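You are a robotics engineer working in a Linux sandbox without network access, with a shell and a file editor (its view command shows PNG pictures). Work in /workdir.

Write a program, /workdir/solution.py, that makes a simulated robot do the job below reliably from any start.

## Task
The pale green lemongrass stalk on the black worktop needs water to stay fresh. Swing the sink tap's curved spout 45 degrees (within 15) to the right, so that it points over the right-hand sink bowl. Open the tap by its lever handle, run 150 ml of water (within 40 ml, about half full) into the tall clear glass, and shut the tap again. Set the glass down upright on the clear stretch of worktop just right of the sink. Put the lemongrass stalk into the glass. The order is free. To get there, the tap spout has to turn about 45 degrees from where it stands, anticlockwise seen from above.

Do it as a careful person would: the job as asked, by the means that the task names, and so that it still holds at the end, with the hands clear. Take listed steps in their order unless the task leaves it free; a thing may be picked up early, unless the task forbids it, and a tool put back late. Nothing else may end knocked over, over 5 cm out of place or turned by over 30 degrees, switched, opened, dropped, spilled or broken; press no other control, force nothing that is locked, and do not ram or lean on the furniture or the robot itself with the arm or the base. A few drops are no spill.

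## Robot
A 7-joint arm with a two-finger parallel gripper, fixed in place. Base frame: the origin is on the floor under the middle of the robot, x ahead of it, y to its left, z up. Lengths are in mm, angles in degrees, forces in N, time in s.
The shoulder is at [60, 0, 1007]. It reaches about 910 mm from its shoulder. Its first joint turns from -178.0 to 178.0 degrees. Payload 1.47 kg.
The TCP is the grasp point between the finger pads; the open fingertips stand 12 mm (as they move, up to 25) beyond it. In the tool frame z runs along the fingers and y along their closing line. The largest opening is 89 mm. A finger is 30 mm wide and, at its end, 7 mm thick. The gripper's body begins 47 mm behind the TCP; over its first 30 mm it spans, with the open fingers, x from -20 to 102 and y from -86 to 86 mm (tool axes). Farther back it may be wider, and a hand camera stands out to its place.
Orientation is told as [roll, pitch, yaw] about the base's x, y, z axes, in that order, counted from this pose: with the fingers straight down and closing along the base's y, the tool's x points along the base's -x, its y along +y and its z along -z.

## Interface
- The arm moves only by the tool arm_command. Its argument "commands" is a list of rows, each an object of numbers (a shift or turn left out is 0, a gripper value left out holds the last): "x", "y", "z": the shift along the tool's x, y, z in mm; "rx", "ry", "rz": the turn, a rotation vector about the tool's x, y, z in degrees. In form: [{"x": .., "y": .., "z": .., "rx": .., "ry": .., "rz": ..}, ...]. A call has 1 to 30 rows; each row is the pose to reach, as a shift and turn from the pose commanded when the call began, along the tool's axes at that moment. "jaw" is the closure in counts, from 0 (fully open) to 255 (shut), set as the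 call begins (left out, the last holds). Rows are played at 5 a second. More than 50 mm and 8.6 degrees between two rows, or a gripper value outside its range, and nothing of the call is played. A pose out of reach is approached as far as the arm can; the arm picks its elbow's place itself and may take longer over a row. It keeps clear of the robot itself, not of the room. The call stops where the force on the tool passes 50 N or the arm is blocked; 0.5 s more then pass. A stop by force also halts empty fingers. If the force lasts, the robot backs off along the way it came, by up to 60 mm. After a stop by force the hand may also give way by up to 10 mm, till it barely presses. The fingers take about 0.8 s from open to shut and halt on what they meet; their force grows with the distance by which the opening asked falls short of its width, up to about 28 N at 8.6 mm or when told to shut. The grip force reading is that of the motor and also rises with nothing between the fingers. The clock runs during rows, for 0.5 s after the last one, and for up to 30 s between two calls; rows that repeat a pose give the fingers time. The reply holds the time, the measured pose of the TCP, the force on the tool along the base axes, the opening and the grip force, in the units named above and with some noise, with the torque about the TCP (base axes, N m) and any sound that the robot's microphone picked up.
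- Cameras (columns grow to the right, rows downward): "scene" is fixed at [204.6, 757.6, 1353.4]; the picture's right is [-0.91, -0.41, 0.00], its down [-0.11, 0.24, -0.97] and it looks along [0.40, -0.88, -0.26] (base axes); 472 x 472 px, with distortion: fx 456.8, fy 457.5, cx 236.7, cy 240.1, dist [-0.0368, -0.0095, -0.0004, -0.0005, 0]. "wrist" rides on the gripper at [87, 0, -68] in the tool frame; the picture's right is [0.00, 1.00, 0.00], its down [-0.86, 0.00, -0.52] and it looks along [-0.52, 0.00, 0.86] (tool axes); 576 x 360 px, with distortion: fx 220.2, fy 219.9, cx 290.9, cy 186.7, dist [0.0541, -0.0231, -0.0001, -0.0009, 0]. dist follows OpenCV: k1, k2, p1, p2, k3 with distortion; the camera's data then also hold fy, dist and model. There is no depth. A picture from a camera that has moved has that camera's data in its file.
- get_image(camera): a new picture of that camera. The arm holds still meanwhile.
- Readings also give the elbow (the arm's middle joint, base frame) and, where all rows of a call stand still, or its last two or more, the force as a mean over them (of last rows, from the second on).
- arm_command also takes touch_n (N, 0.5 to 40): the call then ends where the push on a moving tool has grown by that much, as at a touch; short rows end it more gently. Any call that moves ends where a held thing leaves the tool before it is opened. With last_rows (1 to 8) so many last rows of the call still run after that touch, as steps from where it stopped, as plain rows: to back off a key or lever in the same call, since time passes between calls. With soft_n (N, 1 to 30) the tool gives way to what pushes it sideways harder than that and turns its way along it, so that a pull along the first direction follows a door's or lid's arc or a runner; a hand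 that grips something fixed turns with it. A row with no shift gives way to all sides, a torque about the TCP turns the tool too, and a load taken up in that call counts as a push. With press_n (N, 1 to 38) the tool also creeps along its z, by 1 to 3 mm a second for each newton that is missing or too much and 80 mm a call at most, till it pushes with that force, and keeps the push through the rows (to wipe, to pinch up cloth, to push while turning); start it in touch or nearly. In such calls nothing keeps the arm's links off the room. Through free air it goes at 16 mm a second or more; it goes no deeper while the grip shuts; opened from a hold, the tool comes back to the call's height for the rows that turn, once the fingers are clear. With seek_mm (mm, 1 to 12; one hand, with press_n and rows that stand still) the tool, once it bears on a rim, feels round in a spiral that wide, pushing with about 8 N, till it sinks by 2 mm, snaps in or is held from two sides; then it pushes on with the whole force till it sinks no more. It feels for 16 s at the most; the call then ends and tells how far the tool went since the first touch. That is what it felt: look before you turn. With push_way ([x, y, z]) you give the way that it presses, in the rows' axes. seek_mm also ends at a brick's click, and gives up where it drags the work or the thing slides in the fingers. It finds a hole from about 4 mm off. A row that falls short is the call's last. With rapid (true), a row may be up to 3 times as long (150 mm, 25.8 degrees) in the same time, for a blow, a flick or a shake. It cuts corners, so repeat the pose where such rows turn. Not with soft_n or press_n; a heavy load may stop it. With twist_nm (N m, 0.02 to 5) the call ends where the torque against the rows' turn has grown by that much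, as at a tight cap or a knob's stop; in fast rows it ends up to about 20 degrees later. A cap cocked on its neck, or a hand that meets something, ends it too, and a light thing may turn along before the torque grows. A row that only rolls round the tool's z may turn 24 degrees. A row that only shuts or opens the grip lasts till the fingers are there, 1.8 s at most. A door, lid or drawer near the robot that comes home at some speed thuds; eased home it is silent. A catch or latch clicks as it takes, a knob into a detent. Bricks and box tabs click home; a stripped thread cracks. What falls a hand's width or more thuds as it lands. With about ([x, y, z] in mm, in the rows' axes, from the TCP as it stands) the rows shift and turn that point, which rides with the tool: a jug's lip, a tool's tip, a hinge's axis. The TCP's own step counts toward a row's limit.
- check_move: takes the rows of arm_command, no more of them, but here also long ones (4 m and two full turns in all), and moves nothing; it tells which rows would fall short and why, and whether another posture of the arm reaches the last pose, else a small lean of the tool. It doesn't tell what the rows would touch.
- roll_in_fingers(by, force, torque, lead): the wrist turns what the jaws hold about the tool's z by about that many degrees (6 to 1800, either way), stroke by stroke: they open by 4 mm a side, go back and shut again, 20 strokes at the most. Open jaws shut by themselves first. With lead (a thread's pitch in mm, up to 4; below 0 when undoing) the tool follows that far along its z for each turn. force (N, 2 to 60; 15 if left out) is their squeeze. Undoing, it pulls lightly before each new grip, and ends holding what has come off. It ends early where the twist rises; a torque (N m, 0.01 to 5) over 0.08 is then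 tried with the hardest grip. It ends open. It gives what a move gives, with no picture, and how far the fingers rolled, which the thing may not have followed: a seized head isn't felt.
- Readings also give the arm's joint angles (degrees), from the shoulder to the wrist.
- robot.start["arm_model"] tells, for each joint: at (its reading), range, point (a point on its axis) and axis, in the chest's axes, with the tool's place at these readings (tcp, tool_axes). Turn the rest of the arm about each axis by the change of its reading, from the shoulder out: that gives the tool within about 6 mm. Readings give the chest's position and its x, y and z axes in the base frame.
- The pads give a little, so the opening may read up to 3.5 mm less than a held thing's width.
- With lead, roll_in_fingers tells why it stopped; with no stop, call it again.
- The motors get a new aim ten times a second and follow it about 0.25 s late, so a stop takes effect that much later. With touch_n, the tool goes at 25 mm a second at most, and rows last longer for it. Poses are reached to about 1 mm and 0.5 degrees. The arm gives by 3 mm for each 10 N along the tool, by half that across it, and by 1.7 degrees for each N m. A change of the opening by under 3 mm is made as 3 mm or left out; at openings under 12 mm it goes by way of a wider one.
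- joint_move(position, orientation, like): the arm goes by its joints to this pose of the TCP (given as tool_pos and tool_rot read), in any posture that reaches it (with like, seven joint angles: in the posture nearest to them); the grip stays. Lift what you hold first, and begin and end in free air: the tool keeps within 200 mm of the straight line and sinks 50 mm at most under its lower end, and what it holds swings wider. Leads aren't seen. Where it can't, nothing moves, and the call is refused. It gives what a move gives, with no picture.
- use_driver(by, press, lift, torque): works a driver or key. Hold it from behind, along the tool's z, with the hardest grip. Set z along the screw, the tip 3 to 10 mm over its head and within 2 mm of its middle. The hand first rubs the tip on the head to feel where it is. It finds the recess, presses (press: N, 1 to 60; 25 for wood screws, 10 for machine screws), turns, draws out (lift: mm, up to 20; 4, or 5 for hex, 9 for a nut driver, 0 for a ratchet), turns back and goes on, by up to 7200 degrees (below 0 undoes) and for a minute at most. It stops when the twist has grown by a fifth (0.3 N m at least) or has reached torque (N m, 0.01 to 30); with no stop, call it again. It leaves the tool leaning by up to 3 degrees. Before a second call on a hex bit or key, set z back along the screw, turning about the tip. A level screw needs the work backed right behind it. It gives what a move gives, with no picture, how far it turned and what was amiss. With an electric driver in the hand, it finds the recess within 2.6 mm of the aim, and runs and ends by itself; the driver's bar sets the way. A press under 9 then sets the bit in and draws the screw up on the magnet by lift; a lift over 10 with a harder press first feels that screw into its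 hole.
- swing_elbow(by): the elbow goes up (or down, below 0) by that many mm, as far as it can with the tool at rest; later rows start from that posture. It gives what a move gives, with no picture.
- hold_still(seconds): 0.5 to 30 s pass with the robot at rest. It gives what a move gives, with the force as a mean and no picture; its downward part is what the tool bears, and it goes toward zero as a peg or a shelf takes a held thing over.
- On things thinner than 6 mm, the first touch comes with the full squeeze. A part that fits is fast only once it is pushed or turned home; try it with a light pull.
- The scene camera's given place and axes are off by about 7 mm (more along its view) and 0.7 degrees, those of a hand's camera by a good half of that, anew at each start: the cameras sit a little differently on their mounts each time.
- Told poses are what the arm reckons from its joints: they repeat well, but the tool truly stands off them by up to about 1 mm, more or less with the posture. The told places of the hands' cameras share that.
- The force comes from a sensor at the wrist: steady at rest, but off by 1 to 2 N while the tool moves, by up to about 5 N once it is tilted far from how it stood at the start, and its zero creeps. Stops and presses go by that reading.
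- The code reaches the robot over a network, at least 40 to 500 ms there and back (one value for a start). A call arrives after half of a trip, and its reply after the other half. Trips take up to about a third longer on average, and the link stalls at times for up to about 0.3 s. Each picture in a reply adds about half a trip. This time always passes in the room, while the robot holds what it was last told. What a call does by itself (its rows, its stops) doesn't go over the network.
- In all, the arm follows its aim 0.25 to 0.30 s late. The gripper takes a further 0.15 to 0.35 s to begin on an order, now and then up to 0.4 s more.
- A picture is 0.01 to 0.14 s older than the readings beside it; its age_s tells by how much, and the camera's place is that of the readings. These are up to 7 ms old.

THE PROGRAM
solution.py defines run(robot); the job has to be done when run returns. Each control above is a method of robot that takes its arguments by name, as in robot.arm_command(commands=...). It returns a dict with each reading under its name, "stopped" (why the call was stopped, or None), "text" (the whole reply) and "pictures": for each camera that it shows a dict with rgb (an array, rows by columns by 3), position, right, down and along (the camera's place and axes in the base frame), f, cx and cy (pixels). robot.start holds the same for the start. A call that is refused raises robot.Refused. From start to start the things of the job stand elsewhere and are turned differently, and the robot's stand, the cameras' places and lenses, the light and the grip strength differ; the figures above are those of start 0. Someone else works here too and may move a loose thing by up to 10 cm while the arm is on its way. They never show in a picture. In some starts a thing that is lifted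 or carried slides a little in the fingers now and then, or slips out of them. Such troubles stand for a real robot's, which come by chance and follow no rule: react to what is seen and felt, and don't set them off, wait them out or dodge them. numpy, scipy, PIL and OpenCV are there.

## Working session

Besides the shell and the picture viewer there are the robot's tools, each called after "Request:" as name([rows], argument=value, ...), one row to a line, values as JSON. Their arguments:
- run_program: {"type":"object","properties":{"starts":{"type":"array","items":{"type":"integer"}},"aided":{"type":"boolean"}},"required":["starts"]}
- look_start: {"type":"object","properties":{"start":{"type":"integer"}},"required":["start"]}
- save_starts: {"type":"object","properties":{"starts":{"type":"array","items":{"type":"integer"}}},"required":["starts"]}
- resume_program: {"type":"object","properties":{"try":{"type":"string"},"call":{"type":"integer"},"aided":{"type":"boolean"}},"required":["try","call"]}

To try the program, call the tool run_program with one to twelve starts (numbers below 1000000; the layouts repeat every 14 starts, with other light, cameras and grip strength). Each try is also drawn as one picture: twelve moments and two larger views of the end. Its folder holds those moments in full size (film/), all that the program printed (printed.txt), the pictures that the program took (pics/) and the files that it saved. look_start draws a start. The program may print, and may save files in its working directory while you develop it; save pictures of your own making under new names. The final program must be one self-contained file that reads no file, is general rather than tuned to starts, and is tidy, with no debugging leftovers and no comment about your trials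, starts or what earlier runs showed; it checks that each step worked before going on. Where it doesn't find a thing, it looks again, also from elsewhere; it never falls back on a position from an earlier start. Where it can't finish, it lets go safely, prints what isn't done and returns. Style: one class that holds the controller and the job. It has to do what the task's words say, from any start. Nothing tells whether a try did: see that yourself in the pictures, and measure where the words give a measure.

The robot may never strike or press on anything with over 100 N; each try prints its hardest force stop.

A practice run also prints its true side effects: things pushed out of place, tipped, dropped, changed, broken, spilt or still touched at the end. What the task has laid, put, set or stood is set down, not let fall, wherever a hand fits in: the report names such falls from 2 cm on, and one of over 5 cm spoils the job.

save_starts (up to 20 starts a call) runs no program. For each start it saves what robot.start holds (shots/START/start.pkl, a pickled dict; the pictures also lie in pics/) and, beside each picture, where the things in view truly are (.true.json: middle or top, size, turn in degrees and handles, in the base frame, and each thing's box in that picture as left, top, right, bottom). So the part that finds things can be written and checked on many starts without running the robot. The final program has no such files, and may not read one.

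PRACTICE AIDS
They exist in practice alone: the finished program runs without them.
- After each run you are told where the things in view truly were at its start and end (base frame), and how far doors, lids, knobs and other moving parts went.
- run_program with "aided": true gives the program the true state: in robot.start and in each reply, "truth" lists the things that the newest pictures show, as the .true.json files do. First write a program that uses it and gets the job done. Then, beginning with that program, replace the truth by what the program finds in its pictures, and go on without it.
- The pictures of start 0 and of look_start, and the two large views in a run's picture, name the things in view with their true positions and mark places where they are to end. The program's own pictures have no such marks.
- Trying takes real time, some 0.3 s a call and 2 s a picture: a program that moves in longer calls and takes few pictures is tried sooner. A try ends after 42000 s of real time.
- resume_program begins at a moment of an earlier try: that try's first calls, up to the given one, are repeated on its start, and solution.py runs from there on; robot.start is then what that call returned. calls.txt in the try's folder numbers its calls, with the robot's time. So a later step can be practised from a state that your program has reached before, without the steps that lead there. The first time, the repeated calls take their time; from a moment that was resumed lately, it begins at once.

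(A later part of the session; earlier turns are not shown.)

Request:
run_program(starts=[2,5,12,7], aided=true)

```text
start 2: the program ran to its end; ended at 335 s after 153 calls; force stops 0; side effects: none; picture: runs/020_start2/film.png
truly, at the start (base frame, mm): tap spout middle [782.0, 212.0, 1142.0], turned to 0.0 degrees (shut 0.0, open 60.0); tall glass middle [598.0, -375.0, 933.0], turned 33.0 degrees; worktop beside the sink top [550.0, -520.0, 870.0], turned -90.0 degrees; lemongrass stalk middle [393.0, -469.0, 877.0], turned 66.0 degrees
truly, at the end (base frame, mm): tall glass middle [551.0, -519.0, 933.0], turned 21.0 degrees; worktop beside the sink top [550.0, -520.0, 870.0], turned -90.0 degrees; lemongrass stalk middle [565.0, -533.0, 987.0], turned -47.0 degrees; soap dispenser pump middle [803.0, -451.0, 1028.0], slid to -0.0 (shut 0.0, open 13.0); red colander middle [550.0, -830.0, 943.0], turned -90.0 degrees; soap dispenser middle [800.0, -460.0, 938.0], turned -110.0 degrees; pink basin middle [550.0, -830.0, 926.0], turned -90.0 degrees; utensil holder middle [830.0, -760.0, 970.0], turned -90.0 degrees; round board middle [935.0, -520.0, 1004.0], turned -90.0 degrees
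truly, parts that move: tap spout turns from 0 (shut) to 60 (open) degrees: 0 at the start, -0.2 to 48.3 on the way, 48.3 at the end; soap dispenser pump slides from 0 (shut) to 13 (open) mm: -0 at the start, -0 to -0 on the way, -0 at the end; tap lever turns from 0 (shut) to 40 (open) degrees: 0 at the start, 0 to 15.3 on the way, 0.1 at the end
fill_glass: injected
place_stalk: injected
Done.
left set() water 149 top 146 poured 141 depth 0.8 t 334.2

start 5: the program ran to its end; ended at 343 s after 158 calls; force stops 0; side effects: none; picture: runs/020_start5/film.png
truly, at the start (base frame, mm): tap spout middle [732.0, 212.0, 1142.0], turned to 0.0 degrees (shut 0.0, open 60.0); tall glass middle [352.0, -625.0, 933.0], turned 19.0 degrees; worktop beside the sink top [500.0, -520.0, 870.0], turned -90.0 degrees; lemongrass stalk middle [518.0, -537.0, 877.0], turned -169.0 degrees
truly, at the end (base frame, mm): tap spout middle [759.0, 153.0, 1142.0], turned to 48.9 degrees (shut 0.0, open 60.0); tall glass middle [565.0, -596.0, 933.0], turned 34.0 degrees; worktop beside the sink top [500.0, -520.0, 870.0], turned -90.0 degrees; lemongrass stalk middle [577.0, -614.0, 987.0], turned -56.0 degrees; soap dispenser pump middle [753.0, -451.0, 1028.0], slid to -0.0 (shut 0.0, open 13.0); red colander middle [500.0, -830.0, 943.0], turned -90.0 degrees; pink basin middle [500.0, -830.0, 926.0], turned -90.0 degrees; soap dispenser middle [750.0, -460.0, 938.0], turned -110.0 degrees; utensil holder middle [780.0, -760.0, 970.0], turned -90.0 degrees; round board middle [885.0, -520.0, 1004.0], turned -90.0 degrees
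truly, parts that move: tap spout turns from 0 (shut) to 60 (open) degrees: 0 at the start, 0 to 48.9 on the way, 48.9 at the end; soap dispenser pump slides from 0 (shut) to 13 (open) mm: -0 at the start, -0 to -0 on the way, -0 at the end; tap lever turns from 0 (shut) to 40 (open) degrees: 0 at the start, 0 to 15.4 on the way, 0.1 at the end
set_glass_on_worktop: injected
set_glass_on_worktop: the glass slipped out of the fingers
place_stalk: injected
Done.
left set() water 173 top 155 poured 153 depth 1.2 t 342.2

start 12: the program ran to its end; ended at 198 s after 97 calls; force stops 0; side effects: none; picture: runs/020_start12/film.png
truly, at the start (base frame, mm): tap spout middle [682.0, 212.0, 1142.0], turned to 0.0 degrees (shut 0.0, open 60.0); tall glass middle [594.0, -554.0, 933.0], turned -7.0 degrees; worktop beside the sink top [450.0, -520.0, 870.0], turned -90.0 degrees; lemongrass stalk middle [402.0, -574.0, 877.0], turned 31.0 degrees
truly, at the end (base frame, mm): tap spout middle [709.0, 153.0, 1142.0], turned to 49.3 degrees (shut 0.0, open 60.0); tall glass middle [582.0, -570.0, 933.0], turned -15.0 degrees; worktop beside the sink top [450.0, -520.0, 870.0], turned -90.0 degrees; lemongrass stalk middle [592.0, -589.0, 987.0], turned -60.0 degrees; soap dispenser pump middle [703.0, -451.0, 1028.0], slid to -0.0 (shut 0.0, open 13.0); red colander middle [450.0, -830.0, 943.0], turned -90.0 degrees; pink basin middle [450.0, -830.0, 926.0], turned -90.0 degrees; soap dispenser middle [700.0, -460.0, 938.0], turned -110.0 degrees; utensil holder middle [730.0, -760.0, 970.0], turned -90.0 degrees; round board middle [835.0, -520.0, 1004.0], turned -90.0 degrees
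truly, parts that move: tap spout turns from 0 (shut) to 60 (open) degrees: 0 at the start, -0.3 to 49.3 on the way, 49.3 at the end; tap lever turns from 0 (shut) to 40 (open) degrees: 0 at the start, 0 to 15.3 on the way, 0 at the end; soap dispenser pump slides from 0 (shut) to 13 (open) mm: -0 at the start, -0 to -0 on the way, -0 at the end
Done.
left {'lean14', 'tilt50'} water 175 top 161 poured 154 depth 1.3 t 197.9

start 7: the program ran to its end; ended at 236 s after 128 calls; force stops 0; side effects: none; picture: runs/020_start7/film.png
truly, at the start (base frame, mm): tap spout middle [782.0, 262.0, 1142.0], turned to 0.0 degrees (shut 0.0, open 60.0); tall glass middle [619.0, -337.0, 933.0], turned 129.0 degrees; worktop beside the sink top [550.0, -470.0, 870.0], turned -90.0 degrees; lemongrass stalk middle [413.0, -445.0, 877.0], turned 8.0 degrees
truly, at the end (base frame, mm): tap spout middle [808.0, 204.0, 1142.0], turned to 48.4 degrees (shut 0.0, open 60.0); tall glass middle [581.0, -494.0, 933.0], turned 114.0 degrees; worktop beside the sink top [550.0, -470.0, 870.0], turned -90.0 degrees; lemongrass stalk middle [597.0, -508.0, 987.0], turned -42.0 degrees; soap dispenser pump middle [803.0, -401.0, 1028.0], slid to -0.0 (shut 0.0, open 13.0); red colander middle [550.0, -780.0, 943.0], turned -90.0 degrees; pink basin middle [550.0, -780.0, 926.0], turned -90.0 degrees; soap dispenser middle [800.0, -410.0, 938.0], turned -110.0 degrees; utensil holder middle [830.0, -710.0, 970.0], turned -90.0 degrees; round board middle [935.0, -470.0, 1004.0], turned -90.0 degrees
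truly, parts that move: tap spout turns from 0 (shut) to 60 (open) degrees: 0 at the start, -1 to 48.5 on the way, 48.4 at the end; soap dispenser pump slides from 0 (shut) to 13 (open) mm: -0 at the start, -0 to -0 on the way, -0 at the end; tap lever turns from 0 (shut) to 40 (open) degrees: 0 at the start, 0 to 15.8 on the way, 0 at the end
fill_glass: the glass slipped out of the fingers
set_glass_on_worktop: injected
place_stalk: the lemongrass slipped out of the fingers
Done.
left {'lean14'} water 178 top -1 poured 148 depth -0.4 t 236.2
```

```bash
cd /workdir && grep -n "" runs/020_start7/log.txt | sed -n '/STEP place_stalk/,$p' | cut -c1-260 | head -70; echo; grep -E "WATER|LEVER|FAULT" runs/020_start2/log.txt | cut -c1-120
```

```text
166:[156.7] STEP place_stalk
167:[158.4] rise:554 4 [ 580.4 -494.3 1119.7] h-43 t30 e0.4 F [-0.4, -0.2, 0.4] w 88.8 0.0 j [-30  29 -21  66  13  57  -6] 
168:[160.2] jump [ 452.3 -434.2 1119.1] h8 t0 e1.0 j [-49  27   2  56  -1  98 -55]
169:[161.9] take_stalk:992 6 [ 452.1 -433.2  991.9] h8 t0 e1.0 F [0.0, -0.3, 0.2] w 59.9 0.0 j [-49  22   1  84  -1  74 -55] 
170:[161.9] STALK (array([ 410.9, -444.9,  876.5]), 8, -6.226415094339623, 220)
171:[164.0] take_stalk:998 5 [ 451.5 -434.   921.3] h8 t0 e0.5 F [-0.6, 0.0, 0.5] w 36.6 0.0 j [-44  17  -1 107 -11  46 -46] 
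172:[168.0] take_stalk:999 19 [ 452.5 -434.4  899. ] h8 t0 e6.0 F [-0.4, -0.1, 0.5] w 36.6 0.2 j [-44  18  -2 108 -11  43 -46] ["stopped in row 17: the force on the tool changed by as much as was asked; the commanded pose now lies on the row's line, as far alo
173:[169.2] take_stalk:1003 3 [ 451.2 -433.6  903.4] h8 t0 e0.9 F [-0.1, -0.1, 0.5] w 36.6 0.0 j [-44  18  -2 108 -11  43 -46] 
174:[170.4] take_stalk:1004 3 [ 452.2 -434.5  899.3] h8 t0 e0.5 F [-0.4, 0.2, 1.1] w 36.6 0.1 j [-44  18  -2 108 -11  43 -46] 
175:[172.4] grip:599 4 [ 452.2 -434.5  899.2] h8 t0 e0.1 F [-0.4, 0.2, 0.3] w 13.3 10.1 j [-44  18  -2 108 -11  43 -46] 
176:[173.8]    HELD lemongrass stalk [-39.   -5.4  63.4] [8.0, 0] tool tilt 14.0
177:[175.6] rise:554 5 [ 452.  -434.7  939.9] h8 t0 e0.3 F [-0.3, -0.5, 0.4] w 9.2 0.0 j [-44  16  -1 106 -10  48 -47] 
178:[175.6] STEP FAILED place_stalk
179:[175.6] STEP let_go
180:[177.8] rise:554 8 [ 451.6 -434.5 1044.9] h8 t0 e0.5 F [-0.4, -0.3, 0.1] w 9.2 0.1 j [-44  12  -2  93  -9  64 -50] 
181:[177.8] STEP place_stalk
182:[179.2] rise:554 4 [ 451.3 -434.9 1120. ] h8 t0 e0.5 F [0.0, 0.0, 0.0] w 9.2 0.0 j [-43  13  -2  79  -8  77 -52] 
183:[180.8] jump [ 528.5 -337.2 1199.8] h-30 t38 e0.4 j [-24  -7 -12 102   4  47  -8]
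184:[182.8] worktop_views:696 3 [ 528.2 -337.2 1199.8] h-30 t38 e0.2 F [-0.6, -0.1, 0.7] w 88.4 0.1 j [-24  -7 -12 102   4  47  -8] 
185:[182.8] GLASS [ 580.2 -493.6  870. ] 0.80
186:[182.8] STOOD 0.10
187:[182.8] STALK (array([ 414.3, -448.4,  876.5]), 8, -6.75438596491228, 101)
188:[185.5] jump [ 454.9 -437.7 1119.7] h8 t0 e0.4 j [-47  29  -2  53   1  99 -56]
189:[187.3] take_stalk:992 6 [ 455.4 -437.2  991.9] h8 t0 e1.0 F [-0.2, -0.4, 0.4] w 60.3 0.1 j [-46  23  -2  82   1  75 -56] 
190:[187.3] STALK (array([ 412.5, -449.4,  876.5]), 8, -6.059322033898305, 220)
191:[189.3] take_stalk:998 5 [ 453.6 -439.   920.4] h8 t0 e0.9 F [-0.7, -0.1, 0.0] w 36.3 0.0 j [-42  18  -4 106 -10  46 -48] 
192:[193.3] take_stalk:999 19 [ 453.  -439.1  899.3] h8 t0 e6.3 F [-0.6, 0.1, 0.6] w 36.3 0.0 j [-42  19  -4 107 -10  43 -47] ["stopped in row 17: the force on the tool changed by as much as was asked; the commanded pose now lies on the row's line, as far alon
193:[194.5] take_stalk:1003 3 [ 453.6 -438.1  904. ] h8 t0 e0.8 F [-0.6, -0.3, 0.0] w 36.3 0.0 j [-42  19  -4 107 -10  44 -47] 
194:[195.7] take_stalk:1004 3 [ 453.7 -438.7  899.1] h8 t0 e0.5 F [0.7, 0.3, 1.8] w 36.6 0.3 j [-42  19  -4 107 -10  43 -47] 
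195:[197.7]    TRUE lemongrass stalk [415.0, -449.0, 877.0] 8.0 1
196:[197.7] grip:599 4 [ 453.1 -438.9  898.3] h8 t0 e1.0 F [-0.3, 0.0, 0.2] w 13.7 9.2 j [-42  19  -4 108 -10  42 -47] 
197:[199.2]    HELD lemongrass stalk [-39.3  -0.2  21.5] [8.0, 1] tool tilt 13.8
198:[199.2] rise:554 5 [ 453.3 -438.8  939.9] h8 t0 e0.4 F [-0.5, -0.3, 0.2] w 13.7 9.0 j [-42  16  -4 104  -9  49 -48] 
199:[201.2]    HELD lemongrass stalk [-39.7   0.4  21.3] [8.0, 1] tool tilt 13.8
200:[201.2] rise:554 7 [ 453.6 -438.1 1039.6] h8 t0 e0.9 F [0.0, -0.2, -0.3] w 13.7 9.2 j [-41  13  -5  93  -8  64 -50] 
201:[202.8]    HELD lemongrass stalk [-39.5  -0.6  21.6] [8.0, 13] tool tilt 0.2
202:[202.8] take_stalk:1009 5 [ 453.2 -439.2 1079.6] h8 t0 e1.2 F [-0.3, -0.4, -0.1] w 13.7 9.7 j [-46  25  -4  65   2  90 -57] 
203:[205.6]    HELD lemongrass stalk [-39.9  -0.6  21.2] [-50.0, 13] tool tilt 0.0
204:[205.6] stand_stalk_in_glass:1037 11 [ 451.3 -463.8 1090.2] h-50 t0 e0.4 F [0.0, -0.6, -0.7] w 13.7 9.1 j [-43  31 -13  54   7  95  -3] 
205:[207.8]    HELD lemongrass stalk [-40.1  -0.2  20.7] [-50.0, 42] tool tilt 39.8
206:[207.8] stand_stalk_in_glass:1038 8 [ 467.2 -481.5 1156.6] h-50 t40 e1.1 F [-0.6, 0.4, 0.2] w 13.7 9.4 j [-37   2 -14 101   1  37   0] 
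207:[207.8]    HELD lemongrass stalk [-40.1  -0.2  20.7] [-50.0, 42] tool tilt 39.8
208:[207.8] GLASS [ 580.7 -494.6  870. ] 0.86
209:[209.8]    HELD lemongrass stalk [-40.   -0.3  21.8] [-44.0, 42] tool tilt 39.9
210:[209.8] jump [ 543.9 -460.7 1156.4] h-44 t40 e0.8 j [-41  10  -3  92   1  39   0]
211:[212.7]    HELD lemongrass stalk [-40.5  -0.7  21.5] [-43.0, 76] tool tilt 75.9
212:[212.7] stand_stalk_in_glass:1044 8 [ 593.6 -504.9 1194.5] h-44 t76 e1.4 F [-0.2, 0.4, 1.0] w 13.7 9.4 j [-43  17   0 100   3 -14  -3] 
213:[213.9]    HELD lemongrass stalk [-39.5  -0.2  21.6] [-43.0, 76] tool tilt 75.9
214:[213.9] stand_stalk_in_glass:1045 3 [ 592.7 -506.3 1174.6] h-44 t76 e0.4 F [-0.5, 0.2, 0.9] w 13.7 9.1 j [-44  18   2 102   2 -16  -3] 
215:[213.9]    HELD lemongrass stalk [-39.5  -0.2  21.6] [-43.0, 76] tool tilt 75.9
216:[219.4]    HELD lemongrass stalk [-39.5   0.1  21.2] [-43.0, 76] tool tilt 75.9
217:[219.4] stand_stalk_in_glass:1048 24 [ 582.2 -496.4 1059.5] h-44 t76 e0.3 F [-0.4, 0.4, 1.6] w 13.7 9.3 j [-45  26   2 112   1 -34  -2] 
218:[223.9]    HELD lemongrass stalk [-40.2   0.   21.6] [-43.0, 76] tool tilt 76.0
219:[223.9] stand_stalk_in_glass:1050 24 [ 582.9 -496.2 1034.2] h-44 t76 e10.2 F [0.2, -0.2, 2.1] w 13.7 8.8 j [-45  29   2 112   1 -37  -2] ["stopped in row 20: the force on the tool changed by as much as was asked; the commanded pose now lies on the row's li
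220:[225.9]    TRUE lemongrass stalk [597.0, -508.0, 987.0] -42.0 69
221:[225.9] release:606 4 [ 582.9 -496.2 1034.3] h-44 t76 e0.1 F [-0.3, -0.1, 1.4] w 49.6 0.0 j [-45  29   2 112   1 -37  -2] 
222:[227.5] stand_stalk_in_glass:1054 5 [ 547.3 -462.6 1046.1] h-44 t76 e0.6 F [-0.2, 0.4, 1.4] w 49.6 0.1 j [-45  20   2 124   1 -40  -1] 
223:[229.2] stand_stalk_in_glass:1055 5 [ 546.8 -462.8 1156.4] h-44 t76 e0.6 F [-0.4, 0.4, 1.0] w 49.6 0.1 j [-44   8   1 119   1 -24  -1] 
224:[231.4] stand_stalk_in_glass:1056 8 [ 546.9 -462.9 1176.3] h-44 t40 e0.2 F [-0.8, 0.1, 0.7] w 49.6 0.1 j [-42  11  -2  87   0  42   0] 
225:[232.6] jump [ 529.  -336.2 1200.5] h-30 t38 e1.3 j [-24  -7 -12 102   4  47  -8]
226:[234.4] worktop_views:696 3 [ 528.  -337.8 1199.6] h-30 t38 e0.8 F [-0.4, -0.6, 0.9] w 88.8 0.1 j [-24  -7 -12 102   4  47  -8] 
227:[234.4] GLASS [ 580.7 -493.6  870. ] 0.77
228:[234.4] STOOD 1.00
229:[236.2] jump [ 558.2 -538.1 1200. ] h-40 t38 e1.0 j [-54  30   9  54   0  58  -8]
230:[236.2] GLASS [ 581.2 -492.6  870. ] 0.79
231:[236.2] STOOD 1.00

[55.8] FAULT carry
[97.8] FAULT short
[117.5] LEVER asked 20.0 got 15.1 poured 9 lag 0.30
[121.1] LEVER asked -3.9 got -0.6 poured 87 lag 0.30
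[122.2] LEVER asked 0.0 got -0.6 poured 87 lag 0.40
[138.2] WATER 92
[140.2] WATER 94
[159.6] LEVER asked 20.0 got 15.3 poured 96 lag 0.40
[161.8] LEVER asked -3.8 got 0.0 poured 141 lag 0.30
[162.9] LEVER asked 0.0 got 0.0 poured 141 lag 0.40
[179.0] WATER 149
[211.2] WATER on worktop 146
[244.2] FAULT stalk1
```

```bash
cd /workdir && sed -n '/STEP place_stalk/,$p' runs/020_start12/log.txt | grep -E "HELD|take_stalk|grip" | cut -c1-220 | head -20; ls runs/020_start7 runs/020_start7/film
```

```text
[145.9] take_stalk:992 6 [ 431.3 -542.1  991.4] h31 t0 e0.6 F [-0.4, -0.4, 0.5] w 60.1 0.0 j [-55  41  -2  54   1  84 -87] 
[148.9] take_stalk:998 5 [ 435.6 -548.8  919.8] h31 t0 e1.5 F [-0.1, 0.1, -0.1] w 36.7 0.0 j [-54  30  -2  88   0  48 -86] 
[152.8] take_stalk:999 18 [ 435.2 -549.6  899.3] h31 t0 e6.3 F [-0.3, -0.1, 0.9] w 36.7 0.5 j [-54  32  -2  89   0  45 -86] ["stopped in row 16: the force on the tool changed by as much as was asked; the commanded pose n
[154.0] take_stalk:1003 3 [ 435.1 -548.5  903.5] h31 t0 e0.5 F [-0.3, -0.2, 0.4] w 36.7 0.1 j [-54  31  -2  89   0  46 -86] 
[156.0] take_stalk:1004 3 [ 434.1 -549.5  899.8] h31 t0 e1.1 F [-0.3, -0.2, 0.3] w 36.7 0.1 j [-54  31  -2  89   0  45 -87] 
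[158.1] grip:599 4 [ 434.2 -548.5  899.8] h31 t0 e1.0 F [-0.2, -0.3, 0.4] w 13.2 14.5 j [-54  31  -2  90   0  45 -87] 
[159.7]    HELD lemongrass stalk [-40.5  -0.1  23.2] [31.0, 1] tool tilt 14.0
[161.8]    HELD lemongrass stalk [-41.1   0.1  23.6] [31.0, 1] tool tilt 14.0
[163.5]    HELD lemongrass stalk [-41.3  -0.5  23.3] [31.0, 14] tool tilt 0.2
[163.5] take_stalk:1009 5 [ 404.7 -506.2 1079.3] h31 t0 e0.8 F [-0.5, -0.7, -0.3] w 13.2 14.8 j [-54  32  -2  55   1  93 -87] 
[166.9]    HELD lemongrass stalk [-41.1  -0.   23.6] [-53.0, 15] tool tilt 0.3
[169.2]    HELD lemongrass stalk [-41.1  -0.7  23.5] [-53.0, 42] tool tilt 40.3
[169.2]    HELD lemongrass stalk [-41.1  -0.7  23.5] [-53.0, 42] tool tilt 40.3
[170.6]    HELD lemongrass stalk [-40.6  -0.5  23.7] [-48.0, 42] tool tilt 40.1
[172.9]    HELD lemongrass stalk [-40.9  -0.8  23.8] [-47.0, 76] tool tilt 76.2
[174.1]    HELD lemongrass stalk [-41.2  -0.   23.3] [-47.0, 76] tool tilt 76.1
[174.1]    HELD lemongrass stalk [-41.2  -0.   23.3] [-47.0, 76] tool tilt 76.1
[179.8]    HELD lemongrass stalk [-41.   -0.2  23.1] [-47.0, 76] tool tilt 76.1
[184.1]    HELD lemongrass stalk [-41.4  -0.2  23.7] [-47.0, 76] tool tilt 76.1
runs/020_start7:
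calls.txt
film
film.png
log.txt
pics
printed.txt
solution.py

runs/020_start7/film:
00_0s.png
01_20s.png
02_39s.png
03_49s.png
04_68s.png
05_86s.png
06_106s.png
07_128s.png
08_155s.png
09_174s.png
10_208s.png
11_236s.png
```

```bash
cd /workdir && for r in runs/019_start1[689] runs/019_start2[0-3]; do echo $r; grep -E "(stand_glass|leave_bowl|enter_bowl|rise|grip|release):" $r/log.txt | awk '{print}' | grep -E " w (6[4-9]|7[0-2])" | sed -E 's/ j \[.*//' | awk '{printf "%s ", $2; for(i=1;i<=NF;i++) if($i=="F") printf "%s | ", $(i+3)}' ; echo; done; cat dev/lev4.py | head -60
```

```text
runs/019_start16
grip:596 0.5] | rise:551 -2.2] | enter_bowl:860 -2.0] | enter_bowl:861 -2.1] | enter_bowl:862 -2.3] | stand_glass:912 -1.9] | grip:596 0.2] | rise:551 -3.4] | leave_bowl:866 -3.5] | leave_bowl:867 -3.6] | stand_glass:912 -1.7] | 
runs/019_start18
grip:596 0.0] | rise:551 -2.5] | enter_bowl:860 -1.1] | enter_bowl:860 -1.5] | enter_bowl:861 -1.5] | enter_bowl:862 -1.8] | stand_glass:912 1.2] | grip:596 0.9] | rise:551 -3.1] | leave_bowl:866 -3.1] | leave_bowl:867 -3.0] | stand_glass:912 -2.4] | 
runs/019_start19
grip:596 0.3] | rise:551 -2.2] | enter_bowl:860 -2.4] | enter_bowl:860 -2.3] | enter_bowl:861 -2.2] | enter_bowl:862 -2.9] | stand_glass:912 -1.8] | grip:596 -0.4] | rise:551 -4.0] | leave_bowl:866 -4.6] | leave_bowl:867 -4.4] | stand_glass:912 -3.1] | 
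runs/019_start20
grip:596 0.3] | rise:551 -3.0] | enter_bowl:860 -2.0] | enter_bowl:861 -1.8] | enter_bowl:862 -2.0] | stand_glass:912 -1.6] | grip:596 0.9] | rise:551 -3.4] | leave_bowl:866 -3.5] | leave_bowl:867 -3.3] | stand_glass:912 -3.1] | 
runs/019_start21
grip:596 0.2] | rise:551 -2.1] | enter_bowl:860 -2.0] | enter_bowl:861 -1.9] | enter_bowl:862 -2.0] | stand_glass:912 -1.8] | grip:596 0.4] | rise:551 -3.8] | leave_bowl:866 -3.6] | leave_bowl:867 -3.7] | stand_glass:912 -2.3] | 
runs/019_start22
grip:596 0.0] | rise:551 -2.0] | enter_bowl:860 -1.9] | enter_bowl:861 -1.8] | enter_bowl:862 -1.7] | stand_glass:912 -1.5] | grip:596 0.3] | rise:551 -3.7] | leave_bowl:866 -3.6] | leave_bowl:867 -3.8] | stand_glass:912 -2.9] | 
runs/019_start23
grip:596 0.0] | rise:551 -2.4] | enter_bowl:860 -1.9] | enter_bowl:861 -1.9] | enter_bowl:862 -1.5] | stand_glass:912 -1.5] | grip:596 0.3] | rise:551 -3.4] | leave_bowl:866 -3.1] | leave_bowl:867 -3.4] | stand_glass:912 -2.4] | 
exec(open('dev/main.py').read())
import pickle
for tag,w,a,b in pickle.load(open('tmp/lev.pkl','rb')):
    o=''
    for half,sg in ((24,2.0),(30,2.0),(24,3.0)):
        d=np.log((b+12)/(a+12))[:,72-half:73+half]; d=d+2*(d-d.mean(-1,keepdims=True))
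        g=np.linalg.norm(ndimage.gaussian_filter(d,(sg,2.0,0),order=(1,0,0)),axis=-1); p=np.median(g,1)
        p[WALL_HEIGHTS<36]=0; p[WALL_HEIGHTS>116]=0; k=p.argmax(); q=p.copy(); q[max(k-9,0):k+10]=0
        o+=' | %3.0f pk %.3f 2nd %.3f@%3d'%(np.pi*(WALL_RADII[:k]**2).sum()/1000,p[k],q.max(),WALL_HEIGHTS[q.argmax()])
    print('%6s %3d'%(tag,w),o)
```

```bash
cd /workdir && python3 dev/lev4.py | cut -c1-45; cat dev/data.py; cat dev/lev3.py | head -40
```

```text
  15.0 116  | 118 pk 0.035 2nd 0.022@ 50 | 11
  15.0 151  | 152 pk 0.029 2nd 0.020@ 54 | 15
   cal   0  |  92 pk 0.010 2nd 0.010@ 40 |  6
   cal 147  | 141 pk 0.029 2nd 0.022@ 80 | 15
   cal 276  |  61 pk 0.073 2nd 0.073@116 |  5
  15.1 119  | 113 pk 0.055 2nd 0.028@ 48 | 11
  15.1 150  | 141 pk 0.055 2nd 0.022@ 58 | 14
  15.2 121  | 124 pk 0.044 2nd 0.025@ 52 | 12
  15.2 170  | 146 pk 0.034 2nd 0.032@ 84 | 14
  15.3 122  | 118 pk 0.049 2nd 0.020@ 50 | 11
  15.3 167  | 164 pk 0.046 2nd 0.020@ 66 | 16
  18.4 150  | 152 pk 0.091 2nd 0.081@ 36 | 15
  18.4 229  | 241 pk 0.121 2nd 0.072@ 36 | 24
  18.4 312  |  56 pk 0.056 2nd 0.006@111 |  5
  18.5 150  | 146 pk 0.095 2nd 0.022@ 60 | 14
  18.6 150  | 155 pk 0.053 2nd 0.028@ 63 | 15
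  18.7 150  | 132 pk 0.033 2nd 0.029@ 78 | 13
  18.8 146  | 129 pk 0.047 2nd 0.022@ 74 | 14
  18.8 297  | 277 pk 0.055 2nd 0.029@ 36 | 27
  18.8 450  | 241 pk 0.019 2nd 0.019@ 36 |  5
  18.9 150  | 143 pk 0.041 2nd 0.025@ 79 | 14
 18.10 150  | 149 pk 0.073 2nd 0.027@ 61 | 15
 18.11 150  | 149 pk 0.079 2nd 0.030@ 61 | 15
 18.12 151  | 149 pk 0.087 2nd 0.025@ 61 | 14
 18.12 249  | 257 pk 0.086 2nd 0.030@ 96 | 25
 18.12 392  |  58 pk 0.024 2nd 0.008@116 |  5
 18.13 150  | 141 pk 0.040 2nd 0.021@ 58 | 14
 18.17 150  | 141 pk 0.051 2nd 0.024@ 78 | 14
"""cached runs: job (calibrated), views, and the true stalk / glass at each picture, from log.txt"""
exec(open('/workdir/dev/test_see.py').read().split("\nif __name__")[0])
import re,os
def load(run):
    i=int(re.search(r'start(\d+)',run).group(1)); job=LemongrassJob(Fake(i%14)); fs=sorted(glob.glob(run+'/pics/*wrist.png'))
    c='/workdir/tmp/cal_'+os.path.basename(run)+'.pkl'
    ops={}
    if os.path.exists(run+'/views.json'): ops=json.load(open(run+'/views.json'))
    def vw(f):
        v=view(job,f)
        v['name']=os.path.basename(f)[:3]; v['file']=f
        if np.degrees(np.arccos(min(1,-v['tool'][2,2])))<27 and v['tcp'][2]<1010: v['opening']=60.
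        return v
    V=[vw(f) for f in fs]
    if os.path.exists(c): job.mount,job.sink,job.balance=pickle.load(open(c,'rb'))
    else:
        job.views=V[:2]; job.calibrate_on_fingers(); job.sink=job.search_sink(); job.fit_sink(); job.views=V[:5]; job.fit_sink(); pickle.dump((job.mount,job.sink,job.balance),open(c,'wb'))
    job.views=V[:5]
    for v in V: job.mask_hand(v)
    T={t['name']:t for t in json.load(open(f'/workdir/shots/{i%14}/pics/000_scene.true.json'))['things']}
    S=T['lemongrass stalk']; job.S=at_height(S['centre'],876.5)+np.outer([-110,110],level(S['yaw'])); job.G=at_height(T['tall glass']['centre'],870)
    return job,V
exec(open('dev/lev.py').read().split("\nif __name__")[0])
D=[]
def add(job,dry,wet,w,tag,z=700):
    out=[]
    for v,zz in ((dry,700),(wet,z)):
        G=job.find_glass([v],at_height(v['tcp'],zz),60); side=np.degrees(np.arctan2(*(G-v['origin'])[1::-1]))
        wall=WALL_HEIGHTS[:,None,None]*UP+WALL_RADII[:,None,None]*level(side+np.linspace(-180,180,145)); out.append(job.colours(v,G+wall)[0])
    D.append((tag,w,*out))
for i,vs in ((0,(116,151)),(1,(119,150)),(2,(121,170)),(3,(122,167))):
    job,V,fs=load_run(f'runs/015_start{i}')
    for k,w in zip((7,9),vs): add(job,V[6],V[k],w,f'15.{i}')
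    if i==0:
        C=[view(job,f) for f in sorted(glob.glob('runs/017_start0/pics/*wrist.png'))]
        for c,w in zip(C,(0,147,276)): add(job,V[6],c,w,'cal')
for i in (4,5,6,7,8,9,10,11,12,13,17):
    job,V,fs=load_run(f'runs/018_start{i}'); ks=[k for k,v in enumerate(V) if v['tcp'][2]<880]
    ws={4:(150,150,229,229,312),8:(146,146,297,297,450),12:(151,151,249,249,392)}.get(i,(150,150))
    for k,w in list(zip(ks[1:],ws))[::2]: add(job,V[ks[0]],V[k],w,f'18.{i}')
pickle.dump(D,open('tmp/lev.pkl','wb'))
ims=[]
for tag,w,a,b in D:
    d=np.log((b+12)/(a+12)); im=np.vstack([a[::-1],b[::-1],128+d[::-1]*250]).clip(0,255).astype(np.uint8)[...,::-1].copy(); cv2.putText(im,f'{tag} {w}',(2,12),0,.45,(0,255,255)); ims.append(im)
ims+=[ims[0]*0]*(-len(ims)%10)
cv2.imwrite('tmp/m.png',np.vstack([np.hstack(ims[k:k+10]) for k in range(0,len(ims),10)]))
```

```bash
cd /workdir && grep -n -A12 "def weigh" dev/main_v0.py dev/main_v1.py | cut -c1-200; grep -n "weigh" dev/main_v1.py dev/main_v0.py| cut -c1-220; grep -il "weigh" runs/*/log.txt | head; grep -h -i "weigh" runs/01[3-6]*/log.txt | head -40
```

```text
dev/main_v1.py:550:    def weigh(self):
dev/main_v1.py-551-        """The weight on the hand; the reading settles anew at each stop, so it is the mean of several."""
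dev/main_v1.py-552-        middle, readings = self.pos, []
dev/main_v1.py-553-        for shift in (4.0, -4.0) * 4:
dev/main_v1.py-554-            self.play([self.pose_at(middle + shift * UP)] * 4)
dev/main_v1.py-555-            readings.append(-self.reading["mean force"][2])
dev/main_v1.py-556-        return float(np.mean(readings))
dev/main_v1.py-557-
dev/main_v1.py-558-    # ------------------------------------------------------------------ planning
dev/main_v1.py-559-
dev/main_v1.py-560-    def room(self, points, glass=None):
dev/main_v1.py-561-        """How far the nearest of the points is from the clutter, and from a glass."""
dev/main_v1.py-562-        gap = self.clutter.query(points.reshape(-1, 3), distance_upper_bound=100)[0].min()
dev/main_v1.py:155:        self.empty_weight = None
dev/main_v1.py:343:        total, weight = 0.0, 0.0
dev/main_v1.py:347:                total, weight = total + share * score, weight + share * (shown > 0.3)
dev/main_v1.py:348:        return total / np.maximum(weight, 1.0)
dev/main_v1.py:550:    def weigh(self):
dev/main_v1.py:551:        """The weight on the hand; the reading settles anew at each stop, so it is the mean of several."""
dev/main_v1.py:812:        self.empty_weight = self.weigh()
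dev/main_v1.py:816:        """Run water into the glass and weigh it, till it holds enough; ends with the glass in the hand."""
dev/main_v1.py:827:            self.water = (self.weigh() - self.empty_weight) / WATER_WEIGHT
dev/main_v0.py:318:        total, weight = 0.0, 0.0
dev/main_v0.py:322:                total, weight = total + share * score, weight + share * (shown > 0.3)
dev/main_v0.py:323:        return total / np.maximum(weight, 1.0)
runs/013_start0/log.txt
runs/015_start0/log.txt
runs/015_start1/log.txt
runs/015_start2/log.txt
runs/015_start3/log.txt
runs/017_start0/log.txt
[74.5] WEIGH 2.38
[68.5] WEIGH 2.42
[135.3] WEIGH 3.57
[199.8] WEIGH 4.04
[69.8] WEIGH 2.26
[138.1] WEIGH 3.43
[202.5] WEIGH 4.02
[73.4] WEIGH 2.03
[146.7] WEIGH 3.08
[81.6] WEIGH 2.32
[158.3] WEIGH 3.41
[231.2] WEIGH 3.63
```

```bash
cd /workdir && for r in runs/018_start* runs/019_start* runs/020_start*; do echo -n "$(basename $r): "; grep -m1 "pull_lever" $r/log.txt | grep -oE "F \[[^]]*\] w [0-9.]+ [0-9.]+" | tr '\n' ' '; grep -m2 "LEVER" $r/log.txt | grep -oE "asked .* got [-0-9.]+" | tr '\n' ' '; echo; done
```

```text
018_start10: F [8.7, -1.6, 0.5] w 11.5 22.4 asked 20.0 got 14.8 asked 20.0 got 14.9 
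018_start11: F [10.2, 4.1, 0.4] w 11.1 28.2 asked 20.0 got 15.0 asked 20.0 got 15.1 
018_start12: F [9.6, -1.2, 0.2] w 11.2 27.6 asked 20.0 got 15.1 asked 20.0 got 15.2 
018_start13: F [6.5, -2.4, 3.8] w 11.6 26.6 asked 20.0 got 15.3 asked 20.0 got 15.4 
018_start16: 
018_start17: F [7.8, -3.0, -0.2] w 11.6 27.3 asked 20.0 got 15.0 asked 20.0 got 15.2 
018_start4: F [6.3, -1.7, 1.0] w 11.2 27.6 asked 20.0 got 15.4 asked 20.0 got 15.5 
018_start5: F [6.6, 4.2, 1.1] w 11.6 21.0 asked 20.0 got 15.8 asked 20.0 got 15.8 
018_start6: F [8.4, 3.8, 0.4] w 11.2 21.6 asked 20.0 got 15.3 asked 20.0 got 15.5 
018_start7: F [5.9, -2.2, 1.5] w 11.5 19.2 asked 20.0 got 15.7 asked 20.0 got 16.0 
018_start8: F [8.5, 3.6, 1.0] w 11.6 27.9 asked 20.0 got 14.9 asked 20.0 got 14.9 
018_start9: F [8.3, 4.0, 1.2] w 11.3 24.5 asked 20.0 got 15.6 asked 20.0 got 15.6 
019_start16: F [8.3, 0.6, 1.0] w 11.1 27.1 asked 20.0 got 15.4 asked 20.0 got 15.5 
019_start18: F [9.8, 1.1, 0.7] w 11.1 27.8 asked 20.0 got 14.9 asked 20.0 got 14.9 
019_start19: F [6.0, 1.7, -1.3] w 11.5 20.1 asked 20.0 got 15.6 asked 20.0 got 15.7 
019_start20: F [10.0, 0.6, -0.6] w 11.3 26.6 asked 20.0 got 15.4 asked 20.0 got 15.4 
019_start21: F [7.7, 4.5, -0.1] w 11.3 27.2 asked 20.0 got 15.3 asked 20.0 got 15.4 
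019_start22: F [7.4, -3.0, 0.6] w 11.8 24.8 asked 20.0 got 15.4 asked 20.0 got 15.5 
019_start23: F [8.9, -1.0, 1.4] w 11.6 27.9 asked 20.0 got 15.4 asked 20.0 got 15.5 
019_start24: F [10.7, -2.6, -1.1] w 11.5 27.7 asked 20.0 got 15.2 asked 20.0 got 15.3 
019_start25: F [7.7, -3.1, 0.7] w 11.2 24.2 asked 20.0 got 15.0 asked 20.0 got 15.1 
019_start26: F [9.6, 3.2, -0.1] w 11.2 27.8 asked 20.0 got 15.4 asked 20.0 got 15.5 
019_start27: F [8.4, -2.3, -0.2] w 11.5 24.0 asked 20.0 got 15.6 asked 20.0 got 15.7 
019_start8: F [9.3, 2.6, 0.7] w 11.2 28.4 asked 20.0 got 15.2 asked 20.0 got 15.4 
020_start12: F [8.7, -1.9, 0.2] w 11.2 27.3 asked 20.0 got 15.6 asked 20.0 got 15.6 
020_start2: F [9.7, -1.5, 0.4] w 11.3 27.3 asked 20.0 got 15.1 asked -3.9 got -0.6 
020_start5: F [7.3, 3.8, 0.9] w 11.6 20.5 asked 20.0 got 15.5 asked 20.0 got 15.6 
020_start7: F [6.0, -3.0, 1.2] w 11.5 20.1 asked 20.0 got 15.7 asked 20.0 got 15.8 
```

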